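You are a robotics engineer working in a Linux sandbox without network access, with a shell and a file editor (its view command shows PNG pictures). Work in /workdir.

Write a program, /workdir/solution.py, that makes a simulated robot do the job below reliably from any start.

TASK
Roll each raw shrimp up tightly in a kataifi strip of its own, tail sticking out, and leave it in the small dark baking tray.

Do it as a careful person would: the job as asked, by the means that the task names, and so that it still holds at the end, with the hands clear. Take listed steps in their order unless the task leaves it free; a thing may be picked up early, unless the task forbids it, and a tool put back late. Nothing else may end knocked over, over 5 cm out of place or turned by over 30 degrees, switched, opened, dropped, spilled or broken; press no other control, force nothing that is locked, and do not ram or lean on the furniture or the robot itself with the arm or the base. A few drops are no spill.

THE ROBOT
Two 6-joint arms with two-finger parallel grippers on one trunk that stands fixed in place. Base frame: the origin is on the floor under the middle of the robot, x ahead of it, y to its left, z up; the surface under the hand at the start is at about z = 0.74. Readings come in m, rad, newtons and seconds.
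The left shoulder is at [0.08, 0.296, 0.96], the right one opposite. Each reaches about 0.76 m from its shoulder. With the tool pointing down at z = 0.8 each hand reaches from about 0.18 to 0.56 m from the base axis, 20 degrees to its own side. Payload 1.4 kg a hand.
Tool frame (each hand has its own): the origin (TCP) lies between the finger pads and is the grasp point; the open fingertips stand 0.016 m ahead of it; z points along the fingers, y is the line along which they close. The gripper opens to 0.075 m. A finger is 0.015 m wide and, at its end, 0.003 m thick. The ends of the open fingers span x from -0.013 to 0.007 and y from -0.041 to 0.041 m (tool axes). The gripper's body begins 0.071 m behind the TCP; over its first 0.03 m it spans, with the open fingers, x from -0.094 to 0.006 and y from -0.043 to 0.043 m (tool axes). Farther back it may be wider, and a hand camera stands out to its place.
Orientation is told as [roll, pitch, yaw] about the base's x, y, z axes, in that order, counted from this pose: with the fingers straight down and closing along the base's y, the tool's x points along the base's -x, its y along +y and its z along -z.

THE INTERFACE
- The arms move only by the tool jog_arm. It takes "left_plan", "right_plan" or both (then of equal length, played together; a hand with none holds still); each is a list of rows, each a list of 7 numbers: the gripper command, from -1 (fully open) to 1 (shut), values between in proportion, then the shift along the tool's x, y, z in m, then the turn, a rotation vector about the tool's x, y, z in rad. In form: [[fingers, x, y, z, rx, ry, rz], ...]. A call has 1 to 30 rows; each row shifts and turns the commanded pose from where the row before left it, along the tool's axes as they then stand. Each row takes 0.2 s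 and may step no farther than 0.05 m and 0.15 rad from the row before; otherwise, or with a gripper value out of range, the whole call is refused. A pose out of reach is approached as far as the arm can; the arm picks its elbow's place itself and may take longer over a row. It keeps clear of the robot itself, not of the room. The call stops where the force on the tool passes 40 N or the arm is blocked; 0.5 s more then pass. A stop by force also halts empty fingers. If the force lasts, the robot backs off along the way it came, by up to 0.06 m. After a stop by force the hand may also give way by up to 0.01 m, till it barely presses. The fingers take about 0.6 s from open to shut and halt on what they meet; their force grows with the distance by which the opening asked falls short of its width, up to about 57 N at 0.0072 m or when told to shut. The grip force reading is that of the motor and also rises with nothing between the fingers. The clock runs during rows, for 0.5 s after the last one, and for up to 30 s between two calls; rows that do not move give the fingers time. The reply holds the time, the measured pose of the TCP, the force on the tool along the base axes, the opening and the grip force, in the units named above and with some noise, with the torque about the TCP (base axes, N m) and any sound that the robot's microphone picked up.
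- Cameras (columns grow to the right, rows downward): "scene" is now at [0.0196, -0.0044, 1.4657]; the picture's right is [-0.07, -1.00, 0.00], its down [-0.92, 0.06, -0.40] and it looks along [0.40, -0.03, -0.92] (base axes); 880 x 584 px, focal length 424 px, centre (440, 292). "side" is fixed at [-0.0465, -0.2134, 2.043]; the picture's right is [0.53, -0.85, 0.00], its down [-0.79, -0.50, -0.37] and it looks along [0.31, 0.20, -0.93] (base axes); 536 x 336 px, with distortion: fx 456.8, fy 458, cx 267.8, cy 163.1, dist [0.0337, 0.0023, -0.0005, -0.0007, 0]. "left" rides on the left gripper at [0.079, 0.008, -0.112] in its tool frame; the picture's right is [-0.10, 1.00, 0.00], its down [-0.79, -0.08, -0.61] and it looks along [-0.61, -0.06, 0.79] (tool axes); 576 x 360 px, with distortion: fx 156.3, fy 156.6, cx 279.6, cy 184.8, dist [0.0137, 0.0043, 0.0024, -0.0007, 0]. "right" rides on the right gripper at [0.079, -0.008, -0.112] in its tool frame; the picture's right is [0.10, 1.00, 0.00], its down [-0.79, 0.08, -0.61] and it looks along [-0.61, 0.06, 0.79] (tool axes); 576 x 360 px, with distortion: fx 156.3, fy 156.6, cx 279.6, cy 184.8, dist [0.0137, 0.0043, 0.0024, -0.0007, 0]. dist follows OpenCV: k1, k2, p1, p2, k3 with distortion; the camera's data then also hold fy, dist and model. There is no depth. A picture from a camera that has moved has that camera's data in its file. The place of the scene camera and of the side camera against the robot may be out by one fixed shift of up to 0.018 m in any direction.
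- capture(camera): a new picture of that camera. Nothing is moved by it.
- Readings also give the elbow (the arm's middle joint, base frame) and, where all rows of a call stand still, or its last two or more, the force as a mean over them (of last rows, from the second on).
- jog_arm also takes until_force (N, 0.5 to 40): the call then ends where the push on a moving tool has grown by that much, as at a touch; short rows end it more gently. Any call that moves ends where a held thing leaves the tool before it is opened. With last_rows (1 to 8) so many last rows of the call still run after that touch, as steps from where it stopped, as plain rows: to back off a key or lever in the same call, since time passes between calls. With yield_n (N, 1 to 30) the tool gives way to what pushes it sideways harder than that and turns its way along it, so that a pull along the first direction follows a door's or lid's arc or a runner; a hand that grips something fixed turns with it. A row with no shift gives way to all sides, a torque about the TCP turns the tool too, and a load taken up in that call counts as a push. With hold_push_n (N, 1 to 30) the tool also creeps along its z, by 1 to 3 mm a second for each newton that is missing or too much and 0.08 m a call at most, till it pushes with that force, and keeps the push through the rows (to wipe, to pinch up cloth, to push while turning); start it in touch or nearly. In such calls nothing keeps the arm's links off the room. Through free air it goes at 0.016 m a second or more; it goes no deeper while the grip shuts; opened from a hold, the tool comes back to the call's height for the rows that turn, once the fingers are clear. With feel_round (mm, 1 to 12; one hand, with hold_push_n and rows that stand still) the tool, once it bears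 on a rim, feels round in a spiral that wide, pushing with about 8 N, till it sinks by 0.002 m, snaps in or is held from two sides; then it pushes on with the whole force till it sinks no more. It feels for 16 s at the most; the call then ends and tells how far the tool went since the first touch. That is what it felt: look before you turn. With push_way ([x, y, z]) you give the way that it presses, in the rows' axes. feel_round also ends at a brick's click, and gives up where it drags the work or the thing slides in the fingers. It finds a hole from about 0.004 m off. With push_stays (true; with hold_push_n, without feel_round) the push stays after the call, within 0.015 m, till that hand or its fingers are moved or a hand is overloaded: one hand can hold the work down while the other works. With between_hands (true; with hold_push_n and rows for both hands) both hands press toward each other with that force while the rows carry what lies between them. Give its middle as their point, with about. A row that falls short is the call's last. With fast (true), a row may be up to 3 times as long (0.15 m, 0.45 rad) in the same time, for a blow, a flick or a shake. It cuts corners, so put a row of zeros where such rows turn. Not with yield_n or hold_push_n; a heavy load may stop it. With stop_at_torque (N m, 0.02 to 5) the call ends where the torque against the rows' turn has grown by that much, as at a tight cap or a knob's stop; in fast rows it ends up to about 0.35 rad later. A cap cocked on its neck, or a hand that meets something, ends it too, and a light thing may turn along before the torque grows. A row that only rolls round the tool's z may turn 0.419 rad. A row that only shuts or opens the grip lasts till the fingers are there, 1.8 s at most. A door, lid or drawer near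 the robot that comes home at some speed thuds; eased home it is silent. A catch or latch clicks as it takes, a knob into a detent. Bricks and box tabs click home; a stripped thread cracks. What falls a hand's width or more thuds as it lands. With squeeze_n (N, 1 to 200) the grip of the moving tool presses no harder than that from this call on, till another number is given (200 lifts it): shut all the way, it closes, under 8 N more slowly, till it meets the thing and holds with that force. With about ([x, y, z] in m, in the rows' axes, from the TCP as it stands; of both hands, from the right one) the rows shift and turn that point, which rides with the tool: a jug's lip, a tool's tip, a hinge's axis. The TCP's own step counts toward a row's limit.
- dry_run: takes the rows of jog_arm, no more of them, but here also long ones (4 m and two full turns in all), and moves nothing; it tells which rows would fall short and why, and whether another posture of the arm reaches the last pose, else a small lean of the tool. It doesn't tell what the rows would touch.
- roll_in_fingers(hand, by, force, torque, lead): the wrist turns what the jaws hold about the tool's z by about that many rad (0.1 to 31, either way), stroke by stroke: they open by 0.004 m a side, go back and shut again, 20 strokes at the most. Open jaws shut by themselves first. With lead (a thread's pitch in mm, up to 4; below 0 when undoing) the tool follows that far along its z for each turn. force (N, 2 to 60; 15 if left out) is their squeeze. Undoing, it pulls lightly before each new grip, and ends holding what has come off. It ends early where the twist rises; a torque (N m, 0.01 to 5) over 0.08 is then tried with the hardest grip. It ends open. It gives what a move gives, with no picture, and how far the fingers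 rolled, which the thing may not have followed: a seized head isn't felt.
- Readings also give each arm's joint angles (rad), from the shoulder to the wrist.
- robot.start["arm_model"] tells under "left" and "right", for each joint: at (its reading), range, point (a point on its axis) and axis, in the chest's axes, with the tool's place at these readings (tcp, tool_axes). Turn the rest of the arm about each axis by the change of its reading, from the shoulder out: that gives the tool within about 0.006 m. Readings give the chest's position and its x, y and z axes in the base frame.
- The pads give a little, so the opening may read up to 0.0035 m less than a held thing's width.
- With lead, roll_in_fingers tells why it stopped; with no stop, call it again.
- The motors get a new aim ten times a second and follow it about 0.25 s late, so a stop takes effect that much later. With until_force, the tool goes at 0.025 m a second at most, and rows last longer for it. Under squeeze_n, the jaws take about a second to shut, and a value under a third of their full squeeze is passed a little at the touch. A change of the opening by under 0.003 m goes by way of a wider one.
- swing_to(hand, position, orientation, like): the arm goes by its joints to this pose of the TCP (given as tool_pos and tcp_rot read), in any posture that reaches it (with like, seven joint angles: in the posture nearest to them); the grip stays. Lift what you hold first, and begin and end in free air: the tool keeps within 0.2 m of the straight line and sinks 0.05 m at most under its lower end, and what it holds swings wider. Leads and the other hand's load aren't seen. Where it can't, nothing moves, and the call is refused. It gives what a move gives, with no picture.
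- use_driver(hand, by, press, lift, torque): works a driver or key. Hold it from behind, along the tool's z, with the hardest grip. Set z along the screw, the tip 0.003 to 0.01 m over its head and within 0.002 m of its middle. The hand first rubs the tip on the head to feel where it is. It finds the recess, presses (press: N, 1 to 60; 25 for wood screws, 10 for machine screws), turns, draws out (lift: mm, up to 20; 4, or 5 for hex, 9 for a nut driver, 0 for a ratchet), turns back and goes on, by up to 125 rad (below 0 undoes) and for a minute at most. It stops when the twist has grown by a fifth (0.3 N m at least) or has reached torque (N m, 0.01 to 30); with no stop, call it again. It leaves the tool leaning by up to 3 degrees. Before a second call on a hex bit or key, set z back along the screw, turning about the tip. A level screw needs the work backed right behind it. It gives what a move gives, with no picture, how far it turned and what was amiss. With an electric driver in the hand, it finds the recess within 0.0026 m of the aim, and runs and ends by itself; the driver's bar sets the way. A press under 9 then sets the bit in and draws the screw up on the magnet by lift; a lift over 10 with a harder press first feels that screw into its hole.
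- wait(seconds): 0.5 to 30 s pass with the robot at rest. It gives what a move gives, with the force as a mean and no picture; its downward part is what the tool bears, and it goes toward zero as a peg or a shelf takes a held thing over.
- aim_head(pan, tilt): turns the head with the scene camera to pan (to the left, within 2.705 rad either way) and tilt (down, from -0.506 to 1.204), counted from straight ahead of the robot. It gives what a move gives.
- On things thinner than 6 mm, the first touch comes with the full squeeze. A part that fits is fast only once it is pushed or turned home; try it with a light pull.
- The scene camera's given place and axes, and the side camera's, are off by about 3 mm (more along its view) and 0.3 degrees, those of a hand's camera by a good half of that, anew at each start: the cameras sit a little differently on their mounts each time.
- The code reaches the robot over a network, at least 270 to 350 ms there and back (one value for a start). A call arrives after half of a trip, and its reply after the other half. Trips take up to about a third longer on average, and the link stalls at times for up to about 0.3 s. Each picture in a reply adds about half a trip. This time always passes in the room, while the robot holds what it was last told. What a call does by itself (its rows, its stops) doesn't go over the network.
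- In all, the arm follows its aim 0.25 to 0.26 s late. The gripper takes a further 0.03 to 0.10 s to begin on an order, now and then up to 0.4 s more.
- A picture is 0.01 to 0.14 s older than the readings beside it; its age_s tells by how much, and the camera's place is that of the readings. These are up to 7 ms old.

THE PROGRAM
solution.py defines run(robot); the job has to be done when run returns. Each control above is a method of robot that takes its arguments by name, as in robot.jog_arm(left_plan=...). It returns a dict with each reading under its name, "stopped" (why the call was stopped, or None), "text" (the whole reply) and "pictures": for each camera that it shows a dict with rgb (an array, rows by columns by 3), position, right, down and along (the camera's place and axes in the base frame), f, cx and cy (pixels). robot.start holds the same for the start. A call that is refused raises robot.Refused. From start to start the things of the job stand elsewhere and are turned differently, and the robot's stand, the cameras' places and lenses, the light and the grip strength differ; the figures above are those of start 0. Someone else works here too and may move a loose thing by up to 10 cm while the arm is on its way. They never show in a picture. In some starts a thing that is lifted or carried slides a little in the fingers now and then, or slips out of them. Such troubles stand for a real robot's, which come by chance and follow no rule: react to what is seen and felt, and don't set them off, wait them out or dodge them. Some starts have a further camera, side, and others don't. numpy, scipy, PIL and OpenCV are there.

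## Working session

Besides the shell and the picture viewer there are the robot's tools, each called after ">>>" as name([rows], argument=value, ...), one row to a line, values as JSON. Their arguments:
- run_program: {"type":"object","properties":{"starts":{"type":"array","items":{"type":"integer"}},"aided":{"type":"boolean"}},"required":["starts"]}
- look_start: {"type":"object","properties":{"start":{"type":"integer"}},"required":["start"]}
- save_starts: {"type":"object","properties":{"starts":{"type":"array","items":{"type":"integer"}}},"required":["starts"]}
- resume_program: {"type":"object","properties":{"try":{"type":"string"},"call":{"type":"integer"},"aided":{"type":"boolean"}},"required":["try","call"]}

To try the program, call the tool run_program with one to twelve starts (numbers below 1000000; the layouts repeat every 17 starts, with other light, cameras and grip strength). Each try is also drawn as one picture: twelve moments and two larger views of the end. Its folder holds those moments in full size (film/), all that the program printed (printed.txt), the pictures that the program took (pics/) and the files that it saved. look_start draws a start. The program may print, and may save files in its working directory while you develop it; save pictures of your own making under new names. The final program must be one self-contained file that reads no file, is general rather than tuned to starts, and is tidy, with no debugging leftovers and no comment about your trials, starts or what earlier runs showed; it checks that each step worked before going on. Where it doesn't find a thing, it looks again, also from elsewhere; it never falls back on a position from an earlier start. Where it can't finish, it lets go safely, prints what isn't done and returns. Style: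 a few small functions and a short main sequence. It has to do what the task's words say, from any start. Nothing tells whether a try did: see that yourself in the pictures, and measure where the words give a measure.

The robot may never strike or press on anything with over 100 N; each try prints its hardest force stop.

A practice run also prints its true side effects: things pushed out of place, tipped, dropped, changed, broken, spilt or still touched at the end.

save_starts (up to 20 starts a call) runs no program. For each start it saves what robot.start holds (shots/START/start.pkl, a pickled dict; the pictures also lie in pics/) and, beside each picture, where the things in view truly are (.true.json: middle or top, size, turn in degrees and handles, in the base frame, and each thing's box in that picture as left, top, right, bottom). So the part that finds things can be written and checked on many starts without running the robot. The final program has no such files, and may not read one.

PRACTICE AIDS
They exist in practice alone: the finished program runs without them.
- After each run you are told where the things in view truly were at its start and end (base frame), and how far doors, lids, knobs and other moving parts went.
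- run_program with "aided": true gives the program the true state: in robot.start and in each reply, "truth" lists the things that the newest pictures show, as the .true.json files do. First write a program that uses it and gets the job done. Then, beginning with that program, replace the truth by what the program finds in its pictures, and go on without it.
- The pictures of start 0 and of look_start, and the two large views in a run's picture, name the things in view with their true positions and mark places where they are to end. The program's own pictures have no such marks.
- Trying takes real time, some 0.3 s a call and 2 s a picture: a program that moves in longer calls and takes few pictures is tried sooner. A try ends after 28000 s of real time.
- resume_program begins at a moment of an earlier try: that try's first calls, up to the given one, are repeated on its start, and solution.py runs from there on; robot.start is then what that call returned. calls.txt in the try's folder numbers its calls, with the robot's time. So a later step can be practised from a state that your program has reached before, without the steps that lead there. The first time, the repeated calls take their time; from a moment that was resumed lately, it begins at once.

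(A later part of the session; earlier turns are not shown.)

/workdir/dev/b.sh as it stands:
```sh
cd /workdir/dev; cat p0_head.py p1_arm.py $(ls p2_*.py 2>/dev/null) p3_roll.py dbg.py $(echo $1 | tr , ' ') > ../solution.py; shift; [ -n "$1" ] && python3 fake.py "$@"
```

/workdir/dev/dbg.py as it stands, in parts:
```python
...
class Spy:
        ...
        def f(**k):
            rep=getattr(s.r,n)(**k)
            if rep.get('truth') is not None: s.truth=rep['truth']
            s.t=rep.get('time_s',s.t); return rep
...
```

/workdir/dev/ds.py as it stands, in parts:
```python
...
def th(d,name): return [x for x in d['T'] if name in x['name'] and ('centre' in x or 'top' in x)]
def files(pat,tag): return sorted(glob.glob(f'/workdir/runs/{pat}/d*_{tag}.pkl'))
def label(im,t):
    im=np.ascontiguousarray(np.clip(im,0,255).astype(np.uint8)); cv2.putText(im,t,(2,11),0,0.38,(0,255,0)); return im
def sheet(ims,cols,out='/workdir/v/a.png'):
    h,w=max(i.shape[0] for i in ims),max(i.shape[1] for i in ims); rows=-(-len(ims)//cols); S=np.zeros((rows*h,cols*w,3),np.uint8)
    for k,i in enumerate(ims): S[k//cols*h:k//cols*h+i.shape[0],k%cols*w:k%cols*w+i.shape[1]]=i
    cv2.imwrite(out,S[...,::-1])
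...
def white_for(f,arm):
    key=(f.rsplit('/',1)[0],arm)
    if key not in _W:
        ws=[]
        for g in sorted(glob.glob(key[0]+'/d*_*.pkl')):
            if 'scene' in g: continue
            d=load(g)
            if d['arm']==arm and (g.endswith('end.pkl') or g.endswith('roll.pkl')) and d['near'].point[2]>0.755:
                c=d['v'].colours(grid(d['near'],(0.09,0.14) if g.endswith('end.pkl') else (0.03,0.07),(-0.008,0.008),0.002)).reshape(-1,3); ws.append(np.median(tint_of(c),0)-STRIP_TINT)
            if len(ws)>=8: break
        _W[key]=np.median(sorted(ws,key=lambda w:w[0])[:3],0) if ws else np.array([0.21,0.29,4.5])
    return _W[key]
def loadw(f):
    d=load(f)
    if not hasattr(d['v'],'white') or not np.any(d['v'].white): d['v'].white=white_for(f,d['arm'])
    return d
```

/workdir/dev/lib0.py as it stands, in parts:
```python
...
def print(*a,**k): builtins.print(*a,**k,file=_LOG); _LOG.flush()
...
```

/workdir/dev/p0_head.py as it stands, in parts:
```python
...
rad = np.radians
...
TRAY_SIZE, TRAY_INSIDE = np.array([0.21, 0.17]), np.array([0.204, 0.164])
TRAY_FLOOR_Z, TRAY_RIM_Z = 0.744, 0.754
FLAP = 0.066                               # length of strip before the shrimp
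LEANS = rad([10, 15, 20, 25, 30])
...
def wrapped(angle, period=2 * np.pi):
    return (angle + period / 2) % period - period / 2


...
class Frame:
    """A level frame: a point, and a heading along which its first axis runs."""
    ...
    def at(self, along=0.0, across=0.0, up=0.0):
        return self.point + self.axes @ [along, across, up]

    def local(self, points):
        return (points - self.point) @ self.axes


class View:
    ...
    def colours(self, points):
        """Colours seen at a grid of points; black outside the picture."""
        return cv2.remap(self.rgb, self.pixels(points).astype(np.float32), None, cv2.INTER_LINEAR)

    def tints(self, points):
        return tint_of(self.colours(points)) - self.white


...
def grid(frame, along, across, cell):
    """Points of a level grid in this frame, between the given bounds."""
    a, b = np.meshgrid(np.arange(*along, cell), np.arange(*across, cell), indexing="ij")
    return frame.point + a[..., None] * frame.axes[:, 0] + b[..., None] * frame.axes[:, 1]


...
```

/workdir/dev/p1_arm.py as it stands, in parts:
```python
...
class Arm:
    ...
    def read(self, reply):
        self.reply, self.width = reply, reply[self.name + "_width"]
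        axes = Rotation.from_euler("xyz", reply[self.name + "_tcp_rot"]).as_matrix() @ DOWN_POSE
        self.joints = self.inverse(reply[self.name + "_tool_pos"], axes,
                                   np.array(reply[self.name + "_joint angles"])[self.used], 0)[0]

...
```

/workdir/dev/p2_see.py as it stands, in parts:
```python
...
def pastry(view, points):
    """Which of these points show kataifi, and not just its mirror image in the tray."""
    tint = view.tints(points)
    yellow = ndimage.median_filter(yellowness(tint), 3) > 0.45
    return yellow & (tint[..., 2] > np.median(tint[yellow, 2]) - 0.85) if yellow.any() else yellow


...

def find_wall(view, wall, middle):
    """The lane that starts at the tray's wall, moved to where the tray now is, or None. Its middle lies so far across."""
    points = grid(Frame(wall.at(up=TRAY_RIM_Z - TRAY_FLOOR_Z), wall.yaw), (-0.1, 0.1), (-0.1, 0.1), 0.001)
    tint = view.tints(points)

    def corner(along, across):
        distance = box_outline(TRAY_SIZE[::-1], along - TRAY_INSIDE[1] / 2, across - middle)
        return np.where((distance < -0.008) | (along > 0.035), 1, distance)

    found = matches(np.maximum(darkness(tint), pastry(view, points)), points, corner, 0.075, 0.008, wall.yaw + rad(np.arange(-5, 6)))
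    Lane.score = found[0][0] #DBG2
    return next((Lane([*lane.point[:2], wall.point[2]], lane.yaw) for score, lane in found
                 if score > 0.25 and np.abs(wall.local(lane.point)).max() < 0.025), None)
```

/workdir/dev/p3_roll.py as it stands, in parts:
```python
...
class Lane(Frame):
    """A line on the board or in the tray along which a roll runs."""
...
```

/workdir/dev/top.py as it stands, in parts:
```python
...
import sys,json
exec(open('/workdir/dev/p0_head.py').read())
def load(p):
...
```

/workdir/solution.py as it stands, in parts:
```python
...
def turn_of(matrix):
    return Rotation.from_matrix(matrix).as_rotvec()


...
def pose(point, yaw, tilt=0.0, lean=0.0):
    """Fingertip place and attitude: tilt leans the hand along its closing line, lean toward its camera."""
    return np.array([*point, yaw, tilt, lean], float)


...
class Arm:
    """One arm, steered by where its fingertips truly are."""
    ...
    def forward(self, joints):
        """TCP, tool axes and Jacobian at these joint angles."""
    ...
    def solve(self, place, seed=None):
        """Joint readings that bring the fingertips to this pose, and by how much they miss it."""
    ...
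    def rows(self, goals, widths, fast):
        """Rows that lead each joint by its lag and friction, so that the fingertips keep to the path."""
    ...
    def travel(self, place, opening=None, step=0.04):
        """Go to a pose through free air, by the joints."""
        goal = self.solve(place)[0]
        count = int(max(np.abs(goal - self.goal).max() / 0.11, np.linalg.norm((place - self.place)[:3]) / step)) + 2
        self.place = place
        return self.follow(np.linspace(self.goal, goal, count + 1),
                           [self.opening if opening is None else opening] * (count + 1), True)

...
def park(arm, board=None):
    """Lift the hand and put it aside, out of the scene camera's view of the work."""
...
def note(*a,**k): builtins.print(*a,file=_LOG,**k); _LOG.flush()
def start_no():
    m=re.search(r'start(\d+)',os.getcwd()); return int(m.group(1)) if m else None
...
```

```bash
cd /workdir; cat > /tmp/a.py <<'E'
exec(open('/workdir/dev/ds.py').read())
ims=[]
for nm in '3.22 3.56 4.20 5.25 5.57 16.44 16.87 12.42 12.79 11.29 11.70 10.30'.split()[:12]:
    a,b=nm.split('.'); fs=files('032_start'+a,'roll'); f=min(fs,key=lambda f:abs(int(f.split('/')[-1][1:4])-int(b)))
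    d=loadw(f); n=d['near']
    t=th(d,'tray')[0]; T=Frame([*t.get('centre',t.get('top'))[:2],n.point[2]],wrapped(rad(t['yaw']+90),np.pi))
    loc=T.local(n.point); w=Lane(T.at(loc[0],np.sign(loc[1])*0.085),T.yaw-np.sign(loc[1])*np.pi/2)
    p=grid(Frame(w.at(up=0.01),w.yaw),(-0.025,0.035),(-0.09,0.09),0.0006); t=d['v'].tints(p)
    for im in (d['v'].colours(p)*1.4,np.dstack([(t[...,2]+2)*90]*3),np.dstack([(t[...,0]+t[...,1]+0.45)*350]*3)):
        im=label(im.transpose(1,0,2)[::-1],d['name'][3:]); im[::6,41]=(255,0,0); ims.append(im)
sheet(ims,12)
E
python3 /tmp/a.py
```

```text
(no output)
```

View /workdir/v/a.png

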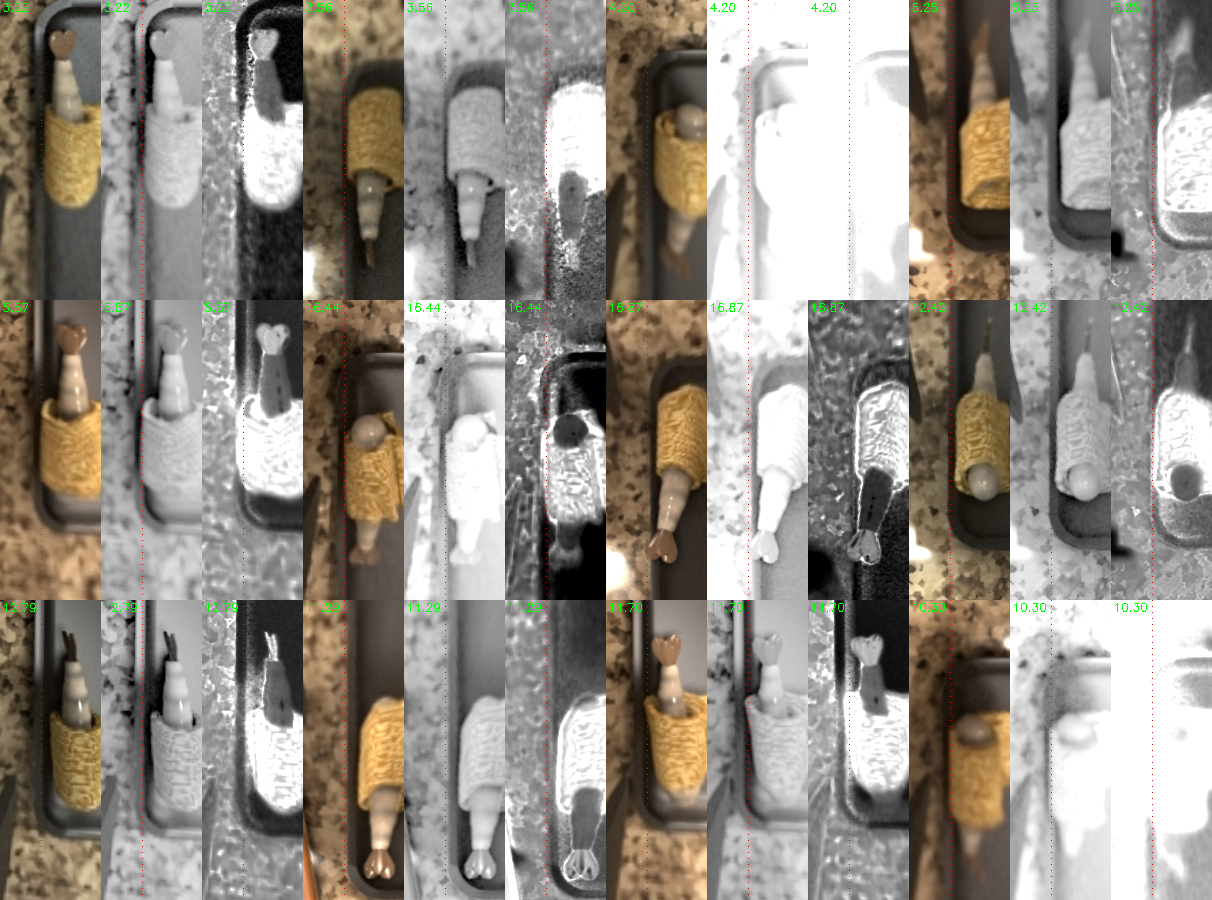

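```bash
cd /workdir; python3 - <<'E'
s=open('/workdir/dev/p2_see.py').read()
s=s[:s.index('def find_wall')]+'''def find_wall(view, wall, middle):
    """The lane that starts at the tray's wall, moved to where the dark rim now is. The tray's middle lies so far across."""
    across, edges = np.clip([middle - 0.09, middle + 0.09], -0.075, 0.075), []
    for yaw in wall.yaw + rad(np.arange(-6, 6.1, 0.5)):
        lane = Frame(wall.at(up=TRAY_RIM_Z - TRAY_FLOOR_Z), yaw)
        light = np.mean(view.tints(grid(lane, (-0.03, 0.02), across, 0.0005)) @ [1.5, 1.5, 1], 1)
        drop = np.correlate(light, np.repeat([1, -1], 6) / 6, "valid")
        edges.append((drop.max(), yaw, -0.03 + 0.0005 * (drop.argmax() + 5.5)))
    drop, yaw, along = max(edges)
    Lane.score = drop #DBG2
    return Lane(Frame(wall.point, yaw).at(along + RIM_WIDTH), yaw) if drop > 0.12 else None
'''
open('/workdir/dev/p2_see.py','w').write(s)
h=open('/workdir/dev/p0_head.py').read()
h=h.replace("TRAY_FLOOR_Z, TRAY_RIM_Z = 0.744, 0.754\n","TRAY_FLOOR_Z, TRAY_RIM_Z, RIM_WIDTH = 0.744, 0.754, 0.005\n")
open('/workdir/dev/p0_head.py','w').write(h)
d=open('/workdir/dev/ds.py').read()
d=d.replace("np.median(sorted(ws,key=lambda w:w[0])[:3],0)","np.median(sorted(ws,key=lambda w:abs(w[0]-0.21)+abs(w[1]-0.3)+0.2*abs(w[2]-4.45))[:2],0)")
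open('/workdir/dev/ds.py','w').write(d)
E
python3 dev/t_hand.py 032 roll tray | cut -c1-1500; python3 dev/t_hand.py 032 roll | cut -c1-150 | grep -v "^32.0\.\|^32.5.[23]\|^32.11.[67]" | tail -50
```

```text
(0, np.float64(0.0)) 214 mean [-2.59 -3.95 -0.13  0.43  0.    0.  ] sd [4.32 0.35 2.1  0.11 0.   0.  ] min 0.18481431993763023
0-1.0 1 [-5.2 -3.9 -0.9 38.3] [0. 0. 0. 0.]
01.0 12 [-11.1  -3.2  -1.   42.9] [ 9.7  0.8  3.4 16.8]
10-1.0 20 [-4.  -3.9 -1.  33.1] [0.5 0.1 0.5 2. ]
111.0 11 [ 3.1 -4.   0.2 45.6] [0.5 0.  0.3 9.8]
11-1.0 20 [-6.6 -4.2  1.5 37.6] [0.6 0.5 3.  3.3]
121.0 19 [ 0.8 -4.  -0.3 58.9] [ 0.6  0.   0.3 10.2]
12-1.0 14 [-1.7 -3.9 -2.  44.8] [0.6 0.3 2.9 4. ]
16-1.0 20 [-4.4 -3.7 -2.  39.2] [0.9 0.1 0.8 4.8]
161.0 16 [ 3.5 -4.   0.7 62. ] [0.5 0.  0.5 3. ]
3-1.0 20 [-4.1 -4.1  1.1 43. ] [1.4 0.1 1.3 2.7]
31.0 14 [ 0.2 -4.1  1.1 39.5] [0.6 0.1 0.7 4.8]
4-1.0 20 [-3.2 -3.9 -0.7 32.5] [1.3 0.1 1.4 9.8]
51.0 16 [-0.8 -3.9 -1.  47.7] [ 1.3  0.2  1.3 10. ]
5-1.0 11 [-3.8 -4.3  2.4 38.1] [1.2 0.2 1.2 3.9]
sec each 0.02645271112018986
32.10.23 [-1.55, -1.45, -7.51, 1.0, 16.92, 0.0] 156
32.10.39 [-4.21, -2.47, -12.3, 1.0, -2.11, 0.0] 37
32.10.40 [-3.23, -3.47, -19.82, 1.0, -1.63, 0.0] 29
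32.10.41 none
32.10.42 none
32.10.58 absent None
32.10.59 absent None
32.11.23 [-13.28, -4.39, -0.31, 1.0, 2.63, 1.0] 88
32.11.25 [-14.86, -9.88, -4.08, 1.0, 0.72, 1.0] 91
32.12.35 [1.54, 3.47, 5.28, 1.0, 19.64, 0.0] 158
32.12.52 none
32.12.53 [-2.09, 6.5, 13.99, 1.0, 0.0, 0.0] 7
32.12.77 [0.09, -3.32, -4.15, 1.0, 15.01, 0.0] 153
32.16.34 [-16.76, 6.53, -0.34, 1.0, -0.73, 1.0] 69
32.16.36 [-21.55, 8.5, -0.92, 1.0, -2.01, 1.0] 68
32.16.54 [-3.0, -11.47, 11.04, 1.0, -5.6, 0.0] 41
32.16.55 none
32.16.56 [-3.2, -18.49, 18.68, 1.0, 0.0, 0.0] 17
32.16.85 [5.24, 2.5, 5.82, 1.0, 19.11, 0.0] 156
32.3.20 [1.54, 1.5, -3.1, 1.0, 17.41, 0.0] 155
32.3.53 [-0.5, 2.32, 8.24, 1.0, 24.41, 0.0] 156
32.3.65 [-3.35, 22.46, -9.24, 1.0, 0.0, 0.0] 17
32.3.66 [-5.48, 18.5, -11.14, 1.0, 0.0, 0.0] 4
32.4.14 [1.19, 1.51, -3.12, 1.0, 16.92, 0.0] 155
32.4.51 none
32.4.52 absent None
32.5.17 none
32.5.52 [1.86, -0.3, -0.63, 1.0, 16.55, 0.0] 154
32.5.62 [-9.15, 13.2, -3.18, 1.0, 0.0, 0.0] 11
(0, np.float64(0.0)) 154 mean [-0.81 -0.65  1.98  1.    0.33  0.  ] sd [2.75 5.64 3.84 0.   4.06 0.  ] min 1.0
(0, np.float64(1.0)) 29 mean [ 0.57  1.08 -0.02  1.    1.59  1.  ] sd [2.03 3.45 2.24 0.   1.9  0.  ] min 1.0
sec each 0.004634221704089688
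```

```bash
cd /workdir; cat > /tmp/a.py <<'E'
exec(open('/workdir/dev/ds.py').read())
ims=[]
for nm in '10.41 10.42 12.52 12.53 16.55 5.62 5.20 3.66'.split()[:12]:
    a,b=nm.split('.'); fs=files('032_start'+a,'roll'); f=min(fs,key=lambda f:abs(int(f.split('/')[-1][1:4])-int(b)))
    d=loadw(f); n=d['near']; p=grid(Frame(n.at(up=0.014),n.yaw),(-0.05,0.06),(-0.045,0.045),0.001); m=pastry(d['v'],p); print(nm,m.sum(1)[25:75:2].tolist())
    for im in (d['v'].colours(p)*1.4,np.dstack([m*255.]*3)): ims.append(label(cv2.resize(im.transpose(1,0,2)[::-1],None,fx=1.4,fy=1.4),nm))
sheet(ims,8)
E
python3 /tmp/a.py
```

```text
10.41 [6, 49, 61, 66, 71, 71, 71, 70, 65, 63, 62, 60, 56, 57, 59, 58, 64, 65, 43, 12, 0, 0, 0, 0, 0]
10.42 [0, 0, 52, 60, 64, 68, 68, 67, 67, 72, 66, 63, 62, 59, 53, 49, 47, 46, 54, 49, 28, 8, 0, 0, 0]
12.52 [0, 0, 34, 50, 53, 62, 63, 52, 52, 51, 50, 50, 49, 49, 48, 49, 49, 59, 58, 52, 45, 7, 0, 0, 0]
12.53 [0, 0, 0, 0, 0, 42, 51, 58, 59, 59, 52, 50, 50, 50, 50, 51, 52, 53, 52, 54, 59, 59, 54, 45, 34]
16.55 [0, 58, 73, 73, 73, 72, 71, 70, 70, 70, 65, 66, 69, 72, 71, 69, 61, 54, 54, 49, 24, 17, 0, 0, 0]
5.62 [0, 0, 0, 0, 0, 0, 0, 0, 20, 29, 37, 42, 46, 49, 54, 54, 54, 55, 56, 55, 55, 56, 61, 62, 58]
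5.20 [0, 0, 0, 0, 0, 0, 0, 12, 16, 32, 35, 38, 49, 59, 58, 54, 50, 44, 39, 28, 11, 1, 5, 36, 37]
3.66 [0, 1, 1, 0, 0, 1, 38, 68, 71, 72, 74, 70, 64, 60, 60, 60, 60, 60, 64, 66, 74, 75, 73, 70, 62]
```

View /workdir/v/a.png

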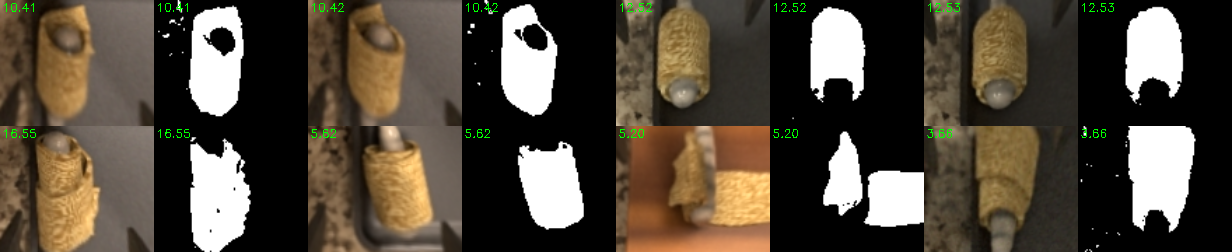

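```bash
cd /workdir; cat > dev/probe.py <<'E'
def main(robot):
    name='left' if start_no()%2==0 else 'right'; arm=Arm(robot,name); park(Arm(robot,'right' if name=='left' else 'left')); arm.travel(pose([0.35,arm.side*0.2,0.92],0)); first=[1]
    def ok(place):
        j,miss=arm.solve(place)
        if miss>5e-4: return None
        p,a,_=arm.forward(j); rows=[]; aim=arm.aim
        for q in (p+[0.08,0,0.06],p+[0.03,0,0],p):
            rows.append([-1.0,*map(float,aim[1].T@(q-aim[0])),*map(float,turn_of(aim[1].T@a))]); aim=(q,a)
        r=robot.dry_run(**{name+'_plan':rows})
        if first[0]<4 and 'body' in r['text']: note(r['text'][:600],[k for k in r]); first[0]+=1
        return 'body' not in r['text']
    k=start_no()//2
    cases=[[(0.25,y,0,l) for y in (0,-45,-90,45) for l in (-10,0,10,25)],[(0.25,y,t,l) for y in (-90,-135,90) for t in (-20,20) for l in (0,10)],
           [(y,-90,-t,l) for y in (0.065,-0.065) for t in (-40,-30,-15) for l in (5,15)],[(y,0,t,l) for y in (0.05,0.4) for t in (0,40) for l in (10,20,40)]][k%4]
    for y,yaw,tilt,lean in cases:
        lo,hi=0.12,0.42; z=0.762 if k%4==2 else 0.745; n=0
        for _ in range(7):
            x=(lo+hi)/2; r=ok(pose([x,arm.side*y,z],arm.side*rad(yaw),arm.side*rad(tilt)*(-1 if k%4==2 else 1),rad(lean)))
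            if r is None: n+=1
            if r: hi=x
            else: lo=x
        note(name,arm.side*y,z,arm.side*yaw,arm.side*tilt*(-1 if k%4==2 else 1),lean,'%.4f'%hi,n)
E
sh dev/b.sh probe.py; grep -n "class Lane" solution.py
```

```text
548:class Lane(Frame):
```

>>> run_program(starts=[0,1,2,4,5,6,7], aided=true)

```text
start 0: the program ran to its end; ended at 43 s after 112 calls; force stops 0; side effects: none; picture: runs/033_start0/film.png
truly, at the start (base frame, m): small dark baking tray top [0.34, -0.235, 0.744], turned -90.0 degrees; buttered kataifi strip middle [0.333, 0.093, 0.763], its own corners [[0.219, 0.114, 0.761], [0.218, 0.074, 0.761], [0.449, 0.074, 0.763], [0.449, 0.109, 0.763]], 100% lying open; buttered kataifi strip middle [0.331, -0.037, 0.763], its own corners [[0.216, -0.017, 0.761], [0.217, -0.054, 0.761], [0.445, -0.058, 0.763], [0.448, -0.019, 0.763]], 100% lying open; straightened raw shrimp middle [0.297, 0.328, 0.755], turned -34.0 degrees; straightened raw shrimp middle [0.473, 0.328, 0.75], turned -76.0 degrees; pastry board middle [0.363, 0.027, 0.751], turned -91.0 degrees; blue shrimp dish middle [0.289, 0.304, 0.746], turned -83.0 degrees; small dark baking tray middle [0.34, -0.235, 0.747], turned -90.0 degrees; recipe leaflet middle [0.612, 0.05, 0.873], turned -89.0 degrees
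truly, at the end (base frame, m): small dark baking tray top [0.34, -0.235, 0.744], turned -90.0 degrees; buttered kataifi strip middle [0.333, 0.093, 0.763], its own corners [[0.219, 0.114, 0.761], [0.218, 0.074, 0.761], [0.449, 0.074, 0.763], [0.449, 0.109, 0.763]], 100% lying open; buttered kataifi strip middle [0.331, -0.037, 0.763], its own corners [[0.216, -0.017, 0.761], [0.217, -0.054, 0.761], [0.445, -0.058, 0.763], [0.448, -0.019, 0.763]], 100% lying open; straightened raw shrimp middle [0.297, 0.328, 0.755], turned -34.0 degrees; straightened raw shrimp middle [0.473, 0.328, 0.75], turned -76.0 degrees; blue shrimp dish middle [0.289, 0.304, 0.746], turned -83.0 degrees; pastry board middle [0.363, 0.027, 0.751], turned -91.0 degrees; small dark baking tray middle [0.34, -0.235, 0.747], turned -90.0 degrees; recipe leaflet middle [0.612, 0.05, 0.873], turned -89.0 degrees; sealed dough carton middle [0.6, -0.328, 0.765], turned -94.0 degrees

start 1: the program ran to its end; ended at 42 s after 112 calls; force stops 0; side effects: none; picture: runs/033_start1/film.png
truly, at the start (base frame, m): small dark baking tray top [0.49, -0.285, 0.744], turned -90.0 degrees; buttered kataifi strip middle [0.483, 0.05, 0.763], its own corners [[0.368, 0.068, 0.761], [0.368, 0.028, 0.761], [0.599, 0.034, 0.763], [0.598, 0.07, 0.763]], 100% lying open; buttered kataifi strip middle [0.484, -0.08, 0.763], its own corners [[0.368, -0.062, 0.761], [0.371, -0.099, 0.761], [0.598, -0.097, 0.763], [0.6, -0.058, 0.763]], 100% lying open; straightened raw shrimp middle [0.324, 0.179, 0.75], turned -88.0 degrees; straightened raw shrimp middle [0.537, 0.289, 0.755], turned -134.0 degrees; pastry board middle [0.515, -0.015, 0.751], turned -89.0 degrees; small dark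 baking tray middle [0.49, -0.285, 0.747], turned -90.0 degrees; blue shrimp dish middle [0.536, 0.257, 0.746], turned -112.0 degrees
truly, at the end (base frame, m): small dark baking tray top [0.49, -0.285, 0.744], turned -90.0 degrees; buttered kataifi strip middle [0.483, 0.05, 0.763], its own corners [[0.368, 0.068, 0.761], [0.368, 0.028, 0.761], [0.599, 0.034, 0.763], [0.598, 0.07, 0.763]], 100% lying open; buttered kataifi strip middle [0.484, -0.08, 0.763], its own corners [[0.368, -0.062, 0.761], [0.371, -0.099, 0.761], [0.598, -0.097, 0.763], [0.6, -0.058, 0.763]], 100% lying open; straightened raw shrimp middle [0.324, 0.179, 0.75], turned -88.0 degrees; straightened raw shrimp middle [0.537, 0.289, 0.755], turned -134.0 degrees; small dark baking tray middle [0.49, -0.285, 0.747], turned -90.0 degrees; pastry board middle [0.515, -0.015, 0.751], turned -89.0 degrees; blue shrimp dish middle [0.536, 0.257, 0.746], turned -112.0 degrees

start 2: the program ran to its end; ended at 23 s after 58 calls; force stops 0; side effects: none; picture: runs/033_start2/film.png
truly, at the start (base frame, m): small dark baking tray top [0.49, -0.385, 0.744], turned -90.0 degrees; buttered kataifi strip middle [0.463, -0.051, 0.763], its own corners [[0.349, -0.026, 0.761], [0.347, -0.066, 0.761], [0.577, -0.074, 0.763], [0.579, -0.038, 0.763]], 100% lying open; buttered kataifi strip middle [0.457, -0.181, 0.763], its own corners [[0.342, -0.156, 0.761], [0.342, -0.194, 0.761], [0.569, -0.205, 0.763], [0.573, -0.166, 0.763]], 100% lying open; straightened raw shrimp middle [0.664, 0.167, 0.75], turned -136.0 degrees; straightened raw shrimp middle [0.418, 0.185, 0.755], turned 17.0 degrees; blue shrimp dish middle [0.434, 0.151, 0.746], turned -98.0 degrees; pastry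 board middle [0.491, -0.117, 0.751], turned -93.0 degrees; small dark baking tray middle [0.49, -0.385, 0.747], turned -90.0 degrees
truly, at the end (base frame, m): small dark baking tray top [0.49, -0.385, 0.744], turned -90.0 degrees; buttered kataifi strip middle [0.463, -0.051, 0.763], its own corners [[0.349, -0.026, 0.761], [0.347, -0.066, 0.761], [0.577, -0.074, 0.763], [0.579, -0.038, 0.763]], 100% lying open; buttered kataifi strip middle [0.457, -0.181, 0.763], its own corners [[0.342, -0.156, 0.761], [0.342, -0.194, 0.761], [0.569, -0.205, 0.763], [0.573, -0.166, 0.763]], 100% lying open; straightened raw shrimp middle [0.664, 0.167, 0.75], turned -136.0 degrees; straightened raw shrimp middle [0.418, 0.185, 0.755], turned 17.0 degrees; blue shrimp dish middle [0.434, 0.151, 0.746], turned -98.0 degrees; small dark baking tray middle [0.49, -0.385, 0.747], turned -90.0 degrees; pastry board middle [0.491, -0.117, 0.751], turned -93.0 degrees

start 4: the program ran to its end; ended at 34 s after 86 calls; force stops 0; side effects: none; picture: runs/033_start4/film.png
truly, at the start (base frame, m): small dark baking tray top [0.39, -0.285, 0.744], turned -90.0 degrees; buttered kataifi strip middle [0.345, 0.072, 0.763], its own corners [[0.231, 0.097, 0.761], [0.229, 0.057, 0.761], [0.459, 0.049, 0.763], [0.461, 0.085, 0.763]], 100% lying open; buttered kataifi strip middle [0.338, -0.058, 0.763], its own corners [[0.224, -0.033, 0.761], [0.224, -0.071, 0.761], [0.451, -0.082, 0.763], [0.455, -0.043, 0.763]], 100% lying open; straightened raw shrimp middle [0.513, 0.231, 0.75], turned 90.0 degrees; straightened raw shrimp middle [0.391, 0.283, 0.755], turned -66.0 degrees; pastry board middle [0.372, 0.005, 0.751], turned -93.0 degrees; blue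 shrimp dish middle [0.383, 0.312, 0.746], turned -96.0 degrees; small dark baking tray middle [0.39, -0.285, 0.747], turned -90.0 degrees; recipe leaflet middle [0.655, 0.033, 0.873], turned -91.0 degrees
truly, at the end (base frame, m): small dark baking tray top [0.39, -0.285, 0.744], turned -90.0 degrees; buttered kataifi strip middle [0.345, 0.072, 0.763], its own corners [[0.231, 0.097, 0.761], [0.229, 0.057, 0.761], [0.459, 0.049, 0.763], [0.461, 0.085, 0.763]], 100% lying open; buttered kataifi strip middle [0.338, -0.058, 0.763], its own corners [[0.224, -0.033, 0.761], [0.224, -0.071, 0.761], [0.451, -0.082, 0.763], [0.455, -0.043, 0.763]], 100% lying open; straightened raw shrimp middle [0.513, 0.231, 0.75], turned 90.0 degrees; straightened raw shrimp middle [0.391, 0.283, 0.755], turned -66.0 degrees; blue shrimp dish middle [0.383, 0.312, 0.746], turned -96.0 degrees; pastry board middle [0.372, 0.005, 0.751], turned -93.0 degrees; small dark baking tray middle [0.39, -0.285, 0.747], turned -90.0 degrees; recipe leaflet middle [0.655, 0.033, 0.873], turned -91.0 degrees

start 5: the program ran to its end; ended at 34 s after 86 calls; force stops 0; side effects: none; picture: runs/033_start5/film.png
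truly, at the start (base frame, m): small dark baking tray top [0.44, -0.335, 0.744], turned -90.0 degrees; buttered kataifi strip middle [0.381, 0.023, 0.763], its own corners [[0.271, 0.061, 0.761], [0.264, 0.022, 0.761], [0.492, -0.013, 0.763], [0.498, 0.023, 0.763]], 100% lying open; buttered kataifi strip middle [0.36, -0.105, 0.763], its own corners [[0.249, -0.067, 0.761], [0.245, -0.104, 0.761], [0.469, -0.142, 0.763], [0.477, -0.104, 0.763]], 100% lying open; straightened raw shrimp middle [0.41, 0.221, 0.755], turned -42.0 degrees; straightened raw shrimp middle [0.53, 0.255, 0.75], turned 73.0 degrees; blue shrimp dish middle [0.367, 0.244, 0.746], turned -90.0 degrees; pastry board middle [0.401, -0.046, 0.751], turned -100.0 degrees; small dark baking tray middle [0.44, -0.335, 0.747], turned -90.0 degrees; recipe leaflet middle [0.713, 0.026, 0.873], turned -89.0 degrees
truly, at the end (base frame, m): small dark baking tray top [0.44, -0.335, 0.744], turned -90.0 degrees; buttered kataifi strip middle [0.381, 0.023, 0.763], its own corners [[0.271, 0.061, 0.761], [0.264, 0.022, 0.761], [0.492, -0.013, 0.763], [0.498, 0.023, 0.763]], 100% lying open; buttered kataifi strip middle [0.36, -0.105, 0.763], its own corners [[0.249, -0.067, 0.761], [0.245, -0.104, 0.761], [0.469, -0.142, 0.763], [0.477, -0.104, 0.763]], 100% lying open; straightened raw shrimp middle [0.41, 0.221, 0.755], turned -42.0 degrees; straightened raw shrimp middle [0.53, 0.255, 0.75], turned 73.0 degrees; pastry board middle [0.401, -0.046, 0.751], turned -100.0 degrees; small dark baking tray middle [0.44, -0.335, 0.747], turned -90.0 degrees; blue shrimp dish middle [0.367, 0.244, 0.746], turned -90.0 degrees; recipe leaflet middle [0.713, 0.026, 0.873], turned -89.0 degrees

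start 6: the program ran to its end; ended at 32 s after 85 calls; force stops 0; side effects: none; picture: runs/033_start6/film.png
truly, at the start (base frame, m): small dark baking tray top [0.44, -0.335, 0.744], turned -90.0 degrees; buttered kataifi strip middle [0.383, -0.012, 0.763], its own corners [[0.268, 0.004, 0.761], [0.269, -0.036, 0.761], [0.499, -0.025, 0.763], [0.498, 0.011, 0.763]], 100% lying open; buttered kataifi strip middle [0.388, -0.141, 0.763], its own corners [[0.271, -0.127, 0.761], [0.275, -0.164, 0.761], [0.502, -0.156, 0.763], [0.503, -0.117, 0.763]], 100% lying open; straightened raw shrimp middle [0.428, 0.214, 0.755], turned 86.0 degrees; straightened raw shrimp middle [0.466, 0.187, 0.755], turned -100.0 degrees; pastry board middle [0.417, -0.076, 0.751], turned -88.0 degrees; blue shrimp dish middle [0.402, 0.21, 0.746], turned -97.0 degrees; small dark baking tray middle [0.44, -0.335, 0.747], turned -90.0 degrees; recipe leaflet middle [0.697, 0.074, 0.873], turned -87.0 degrees
truly, at the end (base frame, m): small dark baking tray top [0.44, -0.335, 0.744], turned -90.0 degrees; buttered kataifi strip middle [0.383, -0.012, 0.763], its own corners [[0.268, 0.004, 0.761], [0.269, -0.036, 0.761], [0.499, -0.025, 0.763], [0.498, 0.011, 0.763]], 100% lying open; buttered kataifi strip middle [0.388, -0.141, 0.763], its own corners [[0.271, -0.127, 0.761], [0.275, -0.164, 0.761], [0.502, -0.156, 0.763], [0.503, -0.117, 0.763]], 100% lying open; straightened raw shrimp middle [0.428, 0.214, 0.755], turned 86.0 degrees; straightened raw shrimp middle [0.466, 0.187, 0.755], turned -100.0 degrees; blue shrimp dish middle [0.402, 0.21, 0.746], turned -97.0 degrees; small dark baking tray middle [0.44, -0.335, 0.747], turned -90.0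 degrees; pastry board middle [0.417, -0.076, 0.751], turned -88.0 degrees; recipe leaflet middle [0.697, 0.074, 0.873], turned -87.0 degrees

start 7: the program ran to its end; ended at 31 s after 85 calls; force stops 0; side effects: none; picture: runs/033_start7/film.png
truly, at the start (base frame, m): small dark baking tray top [0.49, -0.385, 0.744], turned -90.0 degrees; buttered kataifi strip middle [0.439, -0.016, 0.763], its own corners [[0.325, 0.013, 0.761], [0.322, -0.027, 0.761], [0.552, -0.042, 0.763], [0.555, -0.006, 0.763]], 100% lying open; buttered kataifi strip middle [0.428, -0.145, 0.763], its own corners [[0.314, -0.117, 0.761], [0.314, -0.154, 0.761], [0.54, -0.172, 0.763], [0.545, -0.134, 0.763]], 100% lying open; straightened raw shrimp middle [0.498, 0.246, 0.756], turned -158.0 degrees; straightened raw shrimp middle [0.368, 0.177, 0.75], turned 135.0 degrees; pastry board middle [0.464, -0.083, 0.751], turned -95.0 degrees; blue shrimp dish middle [0.529, 0.192, 0.746], turned -85.0 degrees; small dark baking tray middle [0.49, -0.385, 0.747], turned -90.0 degrees
truly, at the end (base frame, m): small dark baking tray top [0.49, -0.385, 0.744], turned -90.0 degrees; buttered kataifi strip middle [0.439, -0.016, 0.763], its own corners [[0.325, 0.013, 0.761], [0.322, -0.027, 0.761], [0.552, -0.042, 0.763], [0.555, -0.006, 0.763]], 100% lying open; buttered kataifi strip middle [0.428, -0.145, 0.763], its own corners [[0.314, -0.117, 0.761], [0.314, -0.154, 0.761], [0.54, -0.172, 0.763], [0.545, -0.134, 0.763]], 100% lying open; straightened raw shrimp middle [0.498, 0.246, 0.756], turned -158.0 degrees; straightened raw shrimp middle [0.368, 0.177, 0.75], turned 135.0 degrees; pastry board middle [0.464, -0.083, 0.751], turned -95.0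 degrees; small dark baking tray middle [0.49, -0.385, 0.747], turned -90.0 degrees; blue shrimp dish middle [0.529, 0.192, 0.746], turned -85.0 degrees
```

```bash
cd /workdir; head -3 runs/033_start0/log.txt | cut -c1-700; for n in 0 1 2 4 5 6 7; do grep -E "^(left|right) " runs/033_start$n/log.txt | cut -d' ' -f2- | tr '\n' '|'; echo; done
```

```text
left hand would fall short: row 3 (row 3: the arm would meet the robot's body; short by 0.015 m and 0.0 rad; no clear posture reaches the last pose from here; it does with the tool turned by [0.0, 0.262, 0.0] rad about the base axes) ['stopped', 'text', 'left hand would fall short', 'truth', 'pictures']
left hand would fall short: row 3 (row 3: the arm would meet the robot's body; short by 0.005 m and 0.0 rad; no clear posture reaches the last pose from here; it does with the tool turned by [-0.175, 0.192, 0.035] rad about the base axes) ['stopped', 'text', 'left hand would fall short', 'truth', 'pictures']
left 0.25 0.745 0 0 -10 0.1692 0
hand would fall short: row 3 (row 3: the arm would meet the robot's body; short by 0.015 m and 0.0 rad; no clear posture reaches the last pose from here; it does with the tool turned by [0.0, 0.262, 0.0] rad about the base axes) ['stopped', 'text', 'left hand would fall short', 'truth', 'pictures']|hand would fall short: row 3 (row 3: the arm would meet the robot's body; short by 0.005 m and 0.0 rad; no clear posture reaches the last pose from here; it does with the tool turned by [-0.175, 0.192, 0.035] rad about the base axes) ['stopped', 'text', 'left hand would fall short', 'truth', 'pictures']|0.25 0.745 0 0 -10 0.1692 0|hand would fall short: row 3 (row 3: the arm would meet the robot's body; short by 0.011 m and 0.0 rad; no clear posture reaches the last pose from here; it does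 with the tool turned by [-0.192, 0.192, 0.0] rad about the base axes) ['stopped', 'text', 'left hand would fall short', 'truth', 'pictures']|0.25 0.745 0 0 0 0.2044 0|0.25 0.745 0 0 10 0.2841 0|0.25 0.745 0 0 25 0.3169 0|0.25 0.745 -45 0 -10 0.2044 0|0.25 0.745 -45 0 0 0.2137 0|0.25 0.745 -45 0 10 0.2489 0|0.25 0.745 -45 0 25 0.2700 2|0.25 0.745 -90 0 -10 0.2255 0|0.25 0.745 -90 0 0 0.2255 0|0.25 0.745 -90 0 10 0.2255 0|0.25 0.745 -90 0 25 0.2255 0|0.25 0.745 45 0 -10 0.2044 0|0.25 0.745 45 0 0 0.2114 0|0.25 0.745 45 0 10 0.2583 0|0.25 0.745 45 0 25 0.2841 0|
hand would fall short: row 3 (row 3: the arm would meet the robot's body; short by 0.014 m and 0.0 rad; no clear posture reaches the last pose from here; it does with the tool turned by [0.0, 0.262, 0.0] rad about the base axes) ['stopped', 'text', 'right hand would fall short', 'truth', 'pictures']|hand would fall short: row 3 (row 3: the arm would meet the robot's body; short by 0.005 m and 0.0 rad; no clear posture reaches the last pose from here; it does with the tool turned by [-0.175, 0.192, 0.035] rad about the base axes) ['stopped', 'text', 'right hand would fall short', 'truth', 'pictures']|-0.25 0.745 0 0 -10 0.1692 0|hand would fall short: row 3 (row 3: the arm would meet the robot's body; short by 0.011 m and 0.0 rad; no clear posture reaches the last pose from here; it does with the tool turned by [-0.192, 0.192, 0.0] rad about the base axes) ['stopped', 'text', 'right hand would fall short', 'truth', 'pictures']|-0.25 0.745 0 0 0 0.2044 0|-0.25 0.745 0 0 10 0.2864 0|-0.25 0.745 0 0 25 0.3169 0|-0.25 0.745 45 0 -10 0.2044 0|-0.25 0.745 45 0 0 0.2137 0|-0.25 0.745 45 0 10 0.2489 0|-0.25 0.745 45 0 25 0.2700 2|-0.25 0.745 90 0 -10 0.2278 0|-0.25 0.745 90 0 0 0.2278 0|-0.25 0.745 90 0 10 0.2278 0|-0.25 0.745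 90 0 25 0.2278 0|-0.25 0.745 -45 0 -10 0.2044 0|-0.25 0.745 -45 0 0 0.2114 0|-0.25 0.745 -45 0 10 0.2606 0|-0.25 0.745 -45 0 25 0.2841 0|
hand would fall short: row 3 (row 3: the arm would meet the robot's body; short by 0.012 m and 0.0 rad; no clear posture reaches the last pose from here; it does with the tool turned by [0.0, 0.262, 0.0] rad about the base axes) ['stopped', 'text', 'left hand would fall short', 'truth', 'pictures']|hand would fall short: row 3 (row 3: the arm would meet the robot's body; short by 0.006 m and 0.0 rad; no clear posture reaches the last pose from here; it does with the tool turned by [0.0, 0.262, 0.0] rad about the base axes) ['stopped', 'text', 'left hand would fall short', 'truth', 'pictures']|hand would fall short: row 3 (row 3: the arm would meet the robot's body; short by 0.005 m and 0.0 rad; no clear posture reaches the last pose from here; it does with the tool turned by [0.0, 0.262, 0.0] rad about the base axes) ['stopped', 'text', 'left hand would fall short', 'truth', 'pictures']|0.25 0.745 -90 -20 0 0.2513 2|0.25 0.745 -90 -20 10 0.2677 5|0.25 0.745 -90 20 0 0.1997 0|0.25 0.745 -90 20 10 0.1997 0|0.25 0.745 -135 -20 0 0.4200 7|0.25 0.745 -135 -20 10 0.4200 7|0.25 0.745 -135 20 0 0.2489 0|0.25 0.745 -135 20 10 0.2348 0|0.25 0.745 90 -20 0 0.1997 0|0.25 0.745 90 -20 10 0.1997 0|0.25 0.745 90 20 0 0.2747 2|0.25 0.745 90 20 10 0.2653 5|
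hand would fall short: row 3 (row 3: the arm would meet the robot's body; short by 0.01 m and 0.0 rad; no clear posture reaches the last pose from here; it does with the tool turned by [0.017, 0.262, -0.017] rad about the base axes) ['stopped', 'text', 'left hand would fall short', 'truth', 'pictures']|hand would fall short: row 3 (row 3: the arm would meet the robot's body; short by 0.006 m and 0.0 rad; no clear posture reaches the last pose from here; it does with the tool turned by [0.017, 0.262, -0.017] rad about the base axes) ['stopped', 'text', 'left hand would fall short', 'truth', 'pictures']|hand would fall short: row 3 (row 3: the arm would meet the robot's body; short by 0.004 m and 0.0 rad; no clear posture reaches the last pose from here; it does with the tool turned by [0.017, 0.262, -0.017] rad about the base axes) ['stopped', 'text', 'left hand would fall short', 'truth', 'pictures']|0.065 0.762 -90 -40 5 0.2794 0|0.065 0.762 -90 -40 15 0.2794 0|0.065 0.762 -90 -30 5 0.2630 0|0.065 0.762 -90 -30 15 0.2700 0|0.065 0.762 -90 -15 5 0.2489 0|0.065 0.762 -90 -15 15 0.2513 0|-0.065 0.762 -90 -40 5 0.2794 0|-0.065 0.762 -90 -40 15 0.2794 0|-0.065 0.762 -90 -30 5 0.2630 0|-0.065 0.762 -90 -30 15 0.2700 0|-0.065 0.762 -90 -15 5 0.2489 0|-0.065 0.762 -90 -15 15 0.2513 0|
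hand would fall short: row 3 (row 3: the arm would meet the robot's body; short by 0.01 m and 0.0 rad; no clear posture reaches the last pose from here; it does with the tool turned by [-0.157, 0.192, -0.105] rad about the base axes) ['stopped', 'text', 'right hand would fall short', 'truth', 'pictures']|hand would fall short: row 3 (row 3: the arm would meet the robot's body; short by 0.005 m and 0.0 rad; no clear posture reaches the last pose from here; it does with the tool turned by [-0.157, 0.192, -0.105] rad about the base axes) ['stopped', 'text', 'right hand would fall short', 'truth', 'pictures']|-0.065 0.762 90 40 5 0.2770 0|hand would fall short: row 3 (row 3: the arm would meet the robot's body; short by 0.01 m and 0.0 rad; no clear posture reaches the last pose from here; it does with the tool turned by [-0.175, 0.175, -0.087] rad about the base axes) ['stopped', 'text', 'right hand would fall short', 'truth', 'pictures']|-0.065 0.762 90 40 15 0.2770 0|-0.065 0.762 90 30 5 0.2630 0|-0.065 0.762 90 30 15 0.2700 0|-0.065 0.762 90 15 5 0.2489 0|-0.065 0.762 90 15 15 0.2513 0|0.065 0.762 90 40 5 0.2770 0|0.065 0.762 90 40 15 0.2770 0|0.065 0.762 90 30 5 0.2630 0|0.065 0.762 90 30 15 0.2700 0|0.065 0.762 90 15 5 0.2489 0|0.065 0.762 90 15 15 0.2513 0|
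hand would fall short: row 3 (row 3: the arm would meet the robot's body; short by 0.016 m and 0.0 rad; no clear posture reaches the last pose from here; it does with the tool turned by [-0.175, 0.192, -0.035] rad about the base axes) ['stopped', 'text', 'left hand would fall short', 'truth', 'pictures']|hand would fall short: row 3 (row 3: the arm would meet the robot's body; short by 0.007 m and 0.0 rad; no clear posture reaches the last pose from here; it does with the tool turned by [-0.175, 0.192, -0.035] rad about the base axes) ['stopped', 'text', 'left hand would fall short', 'truth', 'pictures']|hand would fall short: row 3 (row 3: the arm would meet the robot's body; short by 0.005 m and 0.0 rad; no clear posture reaches the last pose from here; it does with the tool turned by [-0.175, 0.192, -0.035] rad about the base axes) ['stopped', 'text', 'left hand would fall short', 'truth', 'pictures']|0.05 0.745 0 0 10 0.2841 0|0.05 0.745 0 0 20 0.3098 0|0.05 0.745 0 0 40 0.3309 0|0.05 0.745 0 40 10 0.2911 0|0.05 0.745 0 40 20 0.3098 0|0.05 0.745 0 40 40 0.3239 0|0.4 0.745 0 0 10 0.2864 0|0.4 0.745 0 0 20 0.3098 0|0.4 0.745 0 0 40 0.3309 1|0.4 0.745 0 40 10 0.1856 0|0.4 0.745 0 40 20 0.1997 0|0.4 0.745 0 40 40 0.2958 0|
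hand would fall short: row 3 (row 3: the arm would meet the robot's body; short by 0.017 m and 0.0 rad; no clear posture reaches the last pose from here; it does with the tool turned by [-0.175, 0.192, -0.035] rad about the base axes) ['stopped', 'text', 'right hand would fall short', 'truth', 'pictures']|hand would fall short: row 3 (row 3: the arm would meet the robot's body; short by 0.007 m and 0.0 rad; no clear posture reaches the last pose from here; it does with the tool turned by [-0.175, 0.192, -0.035] rad about the base axes) ['stopped', 'text', 'right hand would fall short', 'truth', 'pictures']|hand would fall short: row 3 (row 3: the arm would meet the robot's body; short by 0.005 m and 0.0 rad; no clear posture reaches the last pose from here; it does with the tool turned by [-0.175, 0.192, -0.035] rad about the base axes) ['stopped', 'text', 'right hand would fall short', 'truth', 'pictures']|-0.05 0.745 0 0 10 0.2841 0|-0.05 0.745 0 0 20 0.3075 0|-0.05 0.745 0 0 40 0.3286 0|-0.05 0.745 0 -40 10 0.2911 0|-0.05 0.745 0 -40 20 0.3098 0|-0.05 0.745 0 -40 40 0.3052 0|-0.4 0.745 0 0 10 0.2841 0|-0.4 0.745 0 0 20 0.3098 0|-0.4 0.745 0 0 40 0.3286 1|-0.4 0.745 0 -40 10 0.1856 0|-0.4 0.745 0 -40 20 0.1973 0|-0.4 0.745 0 -40 40 0.2934 0|
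```

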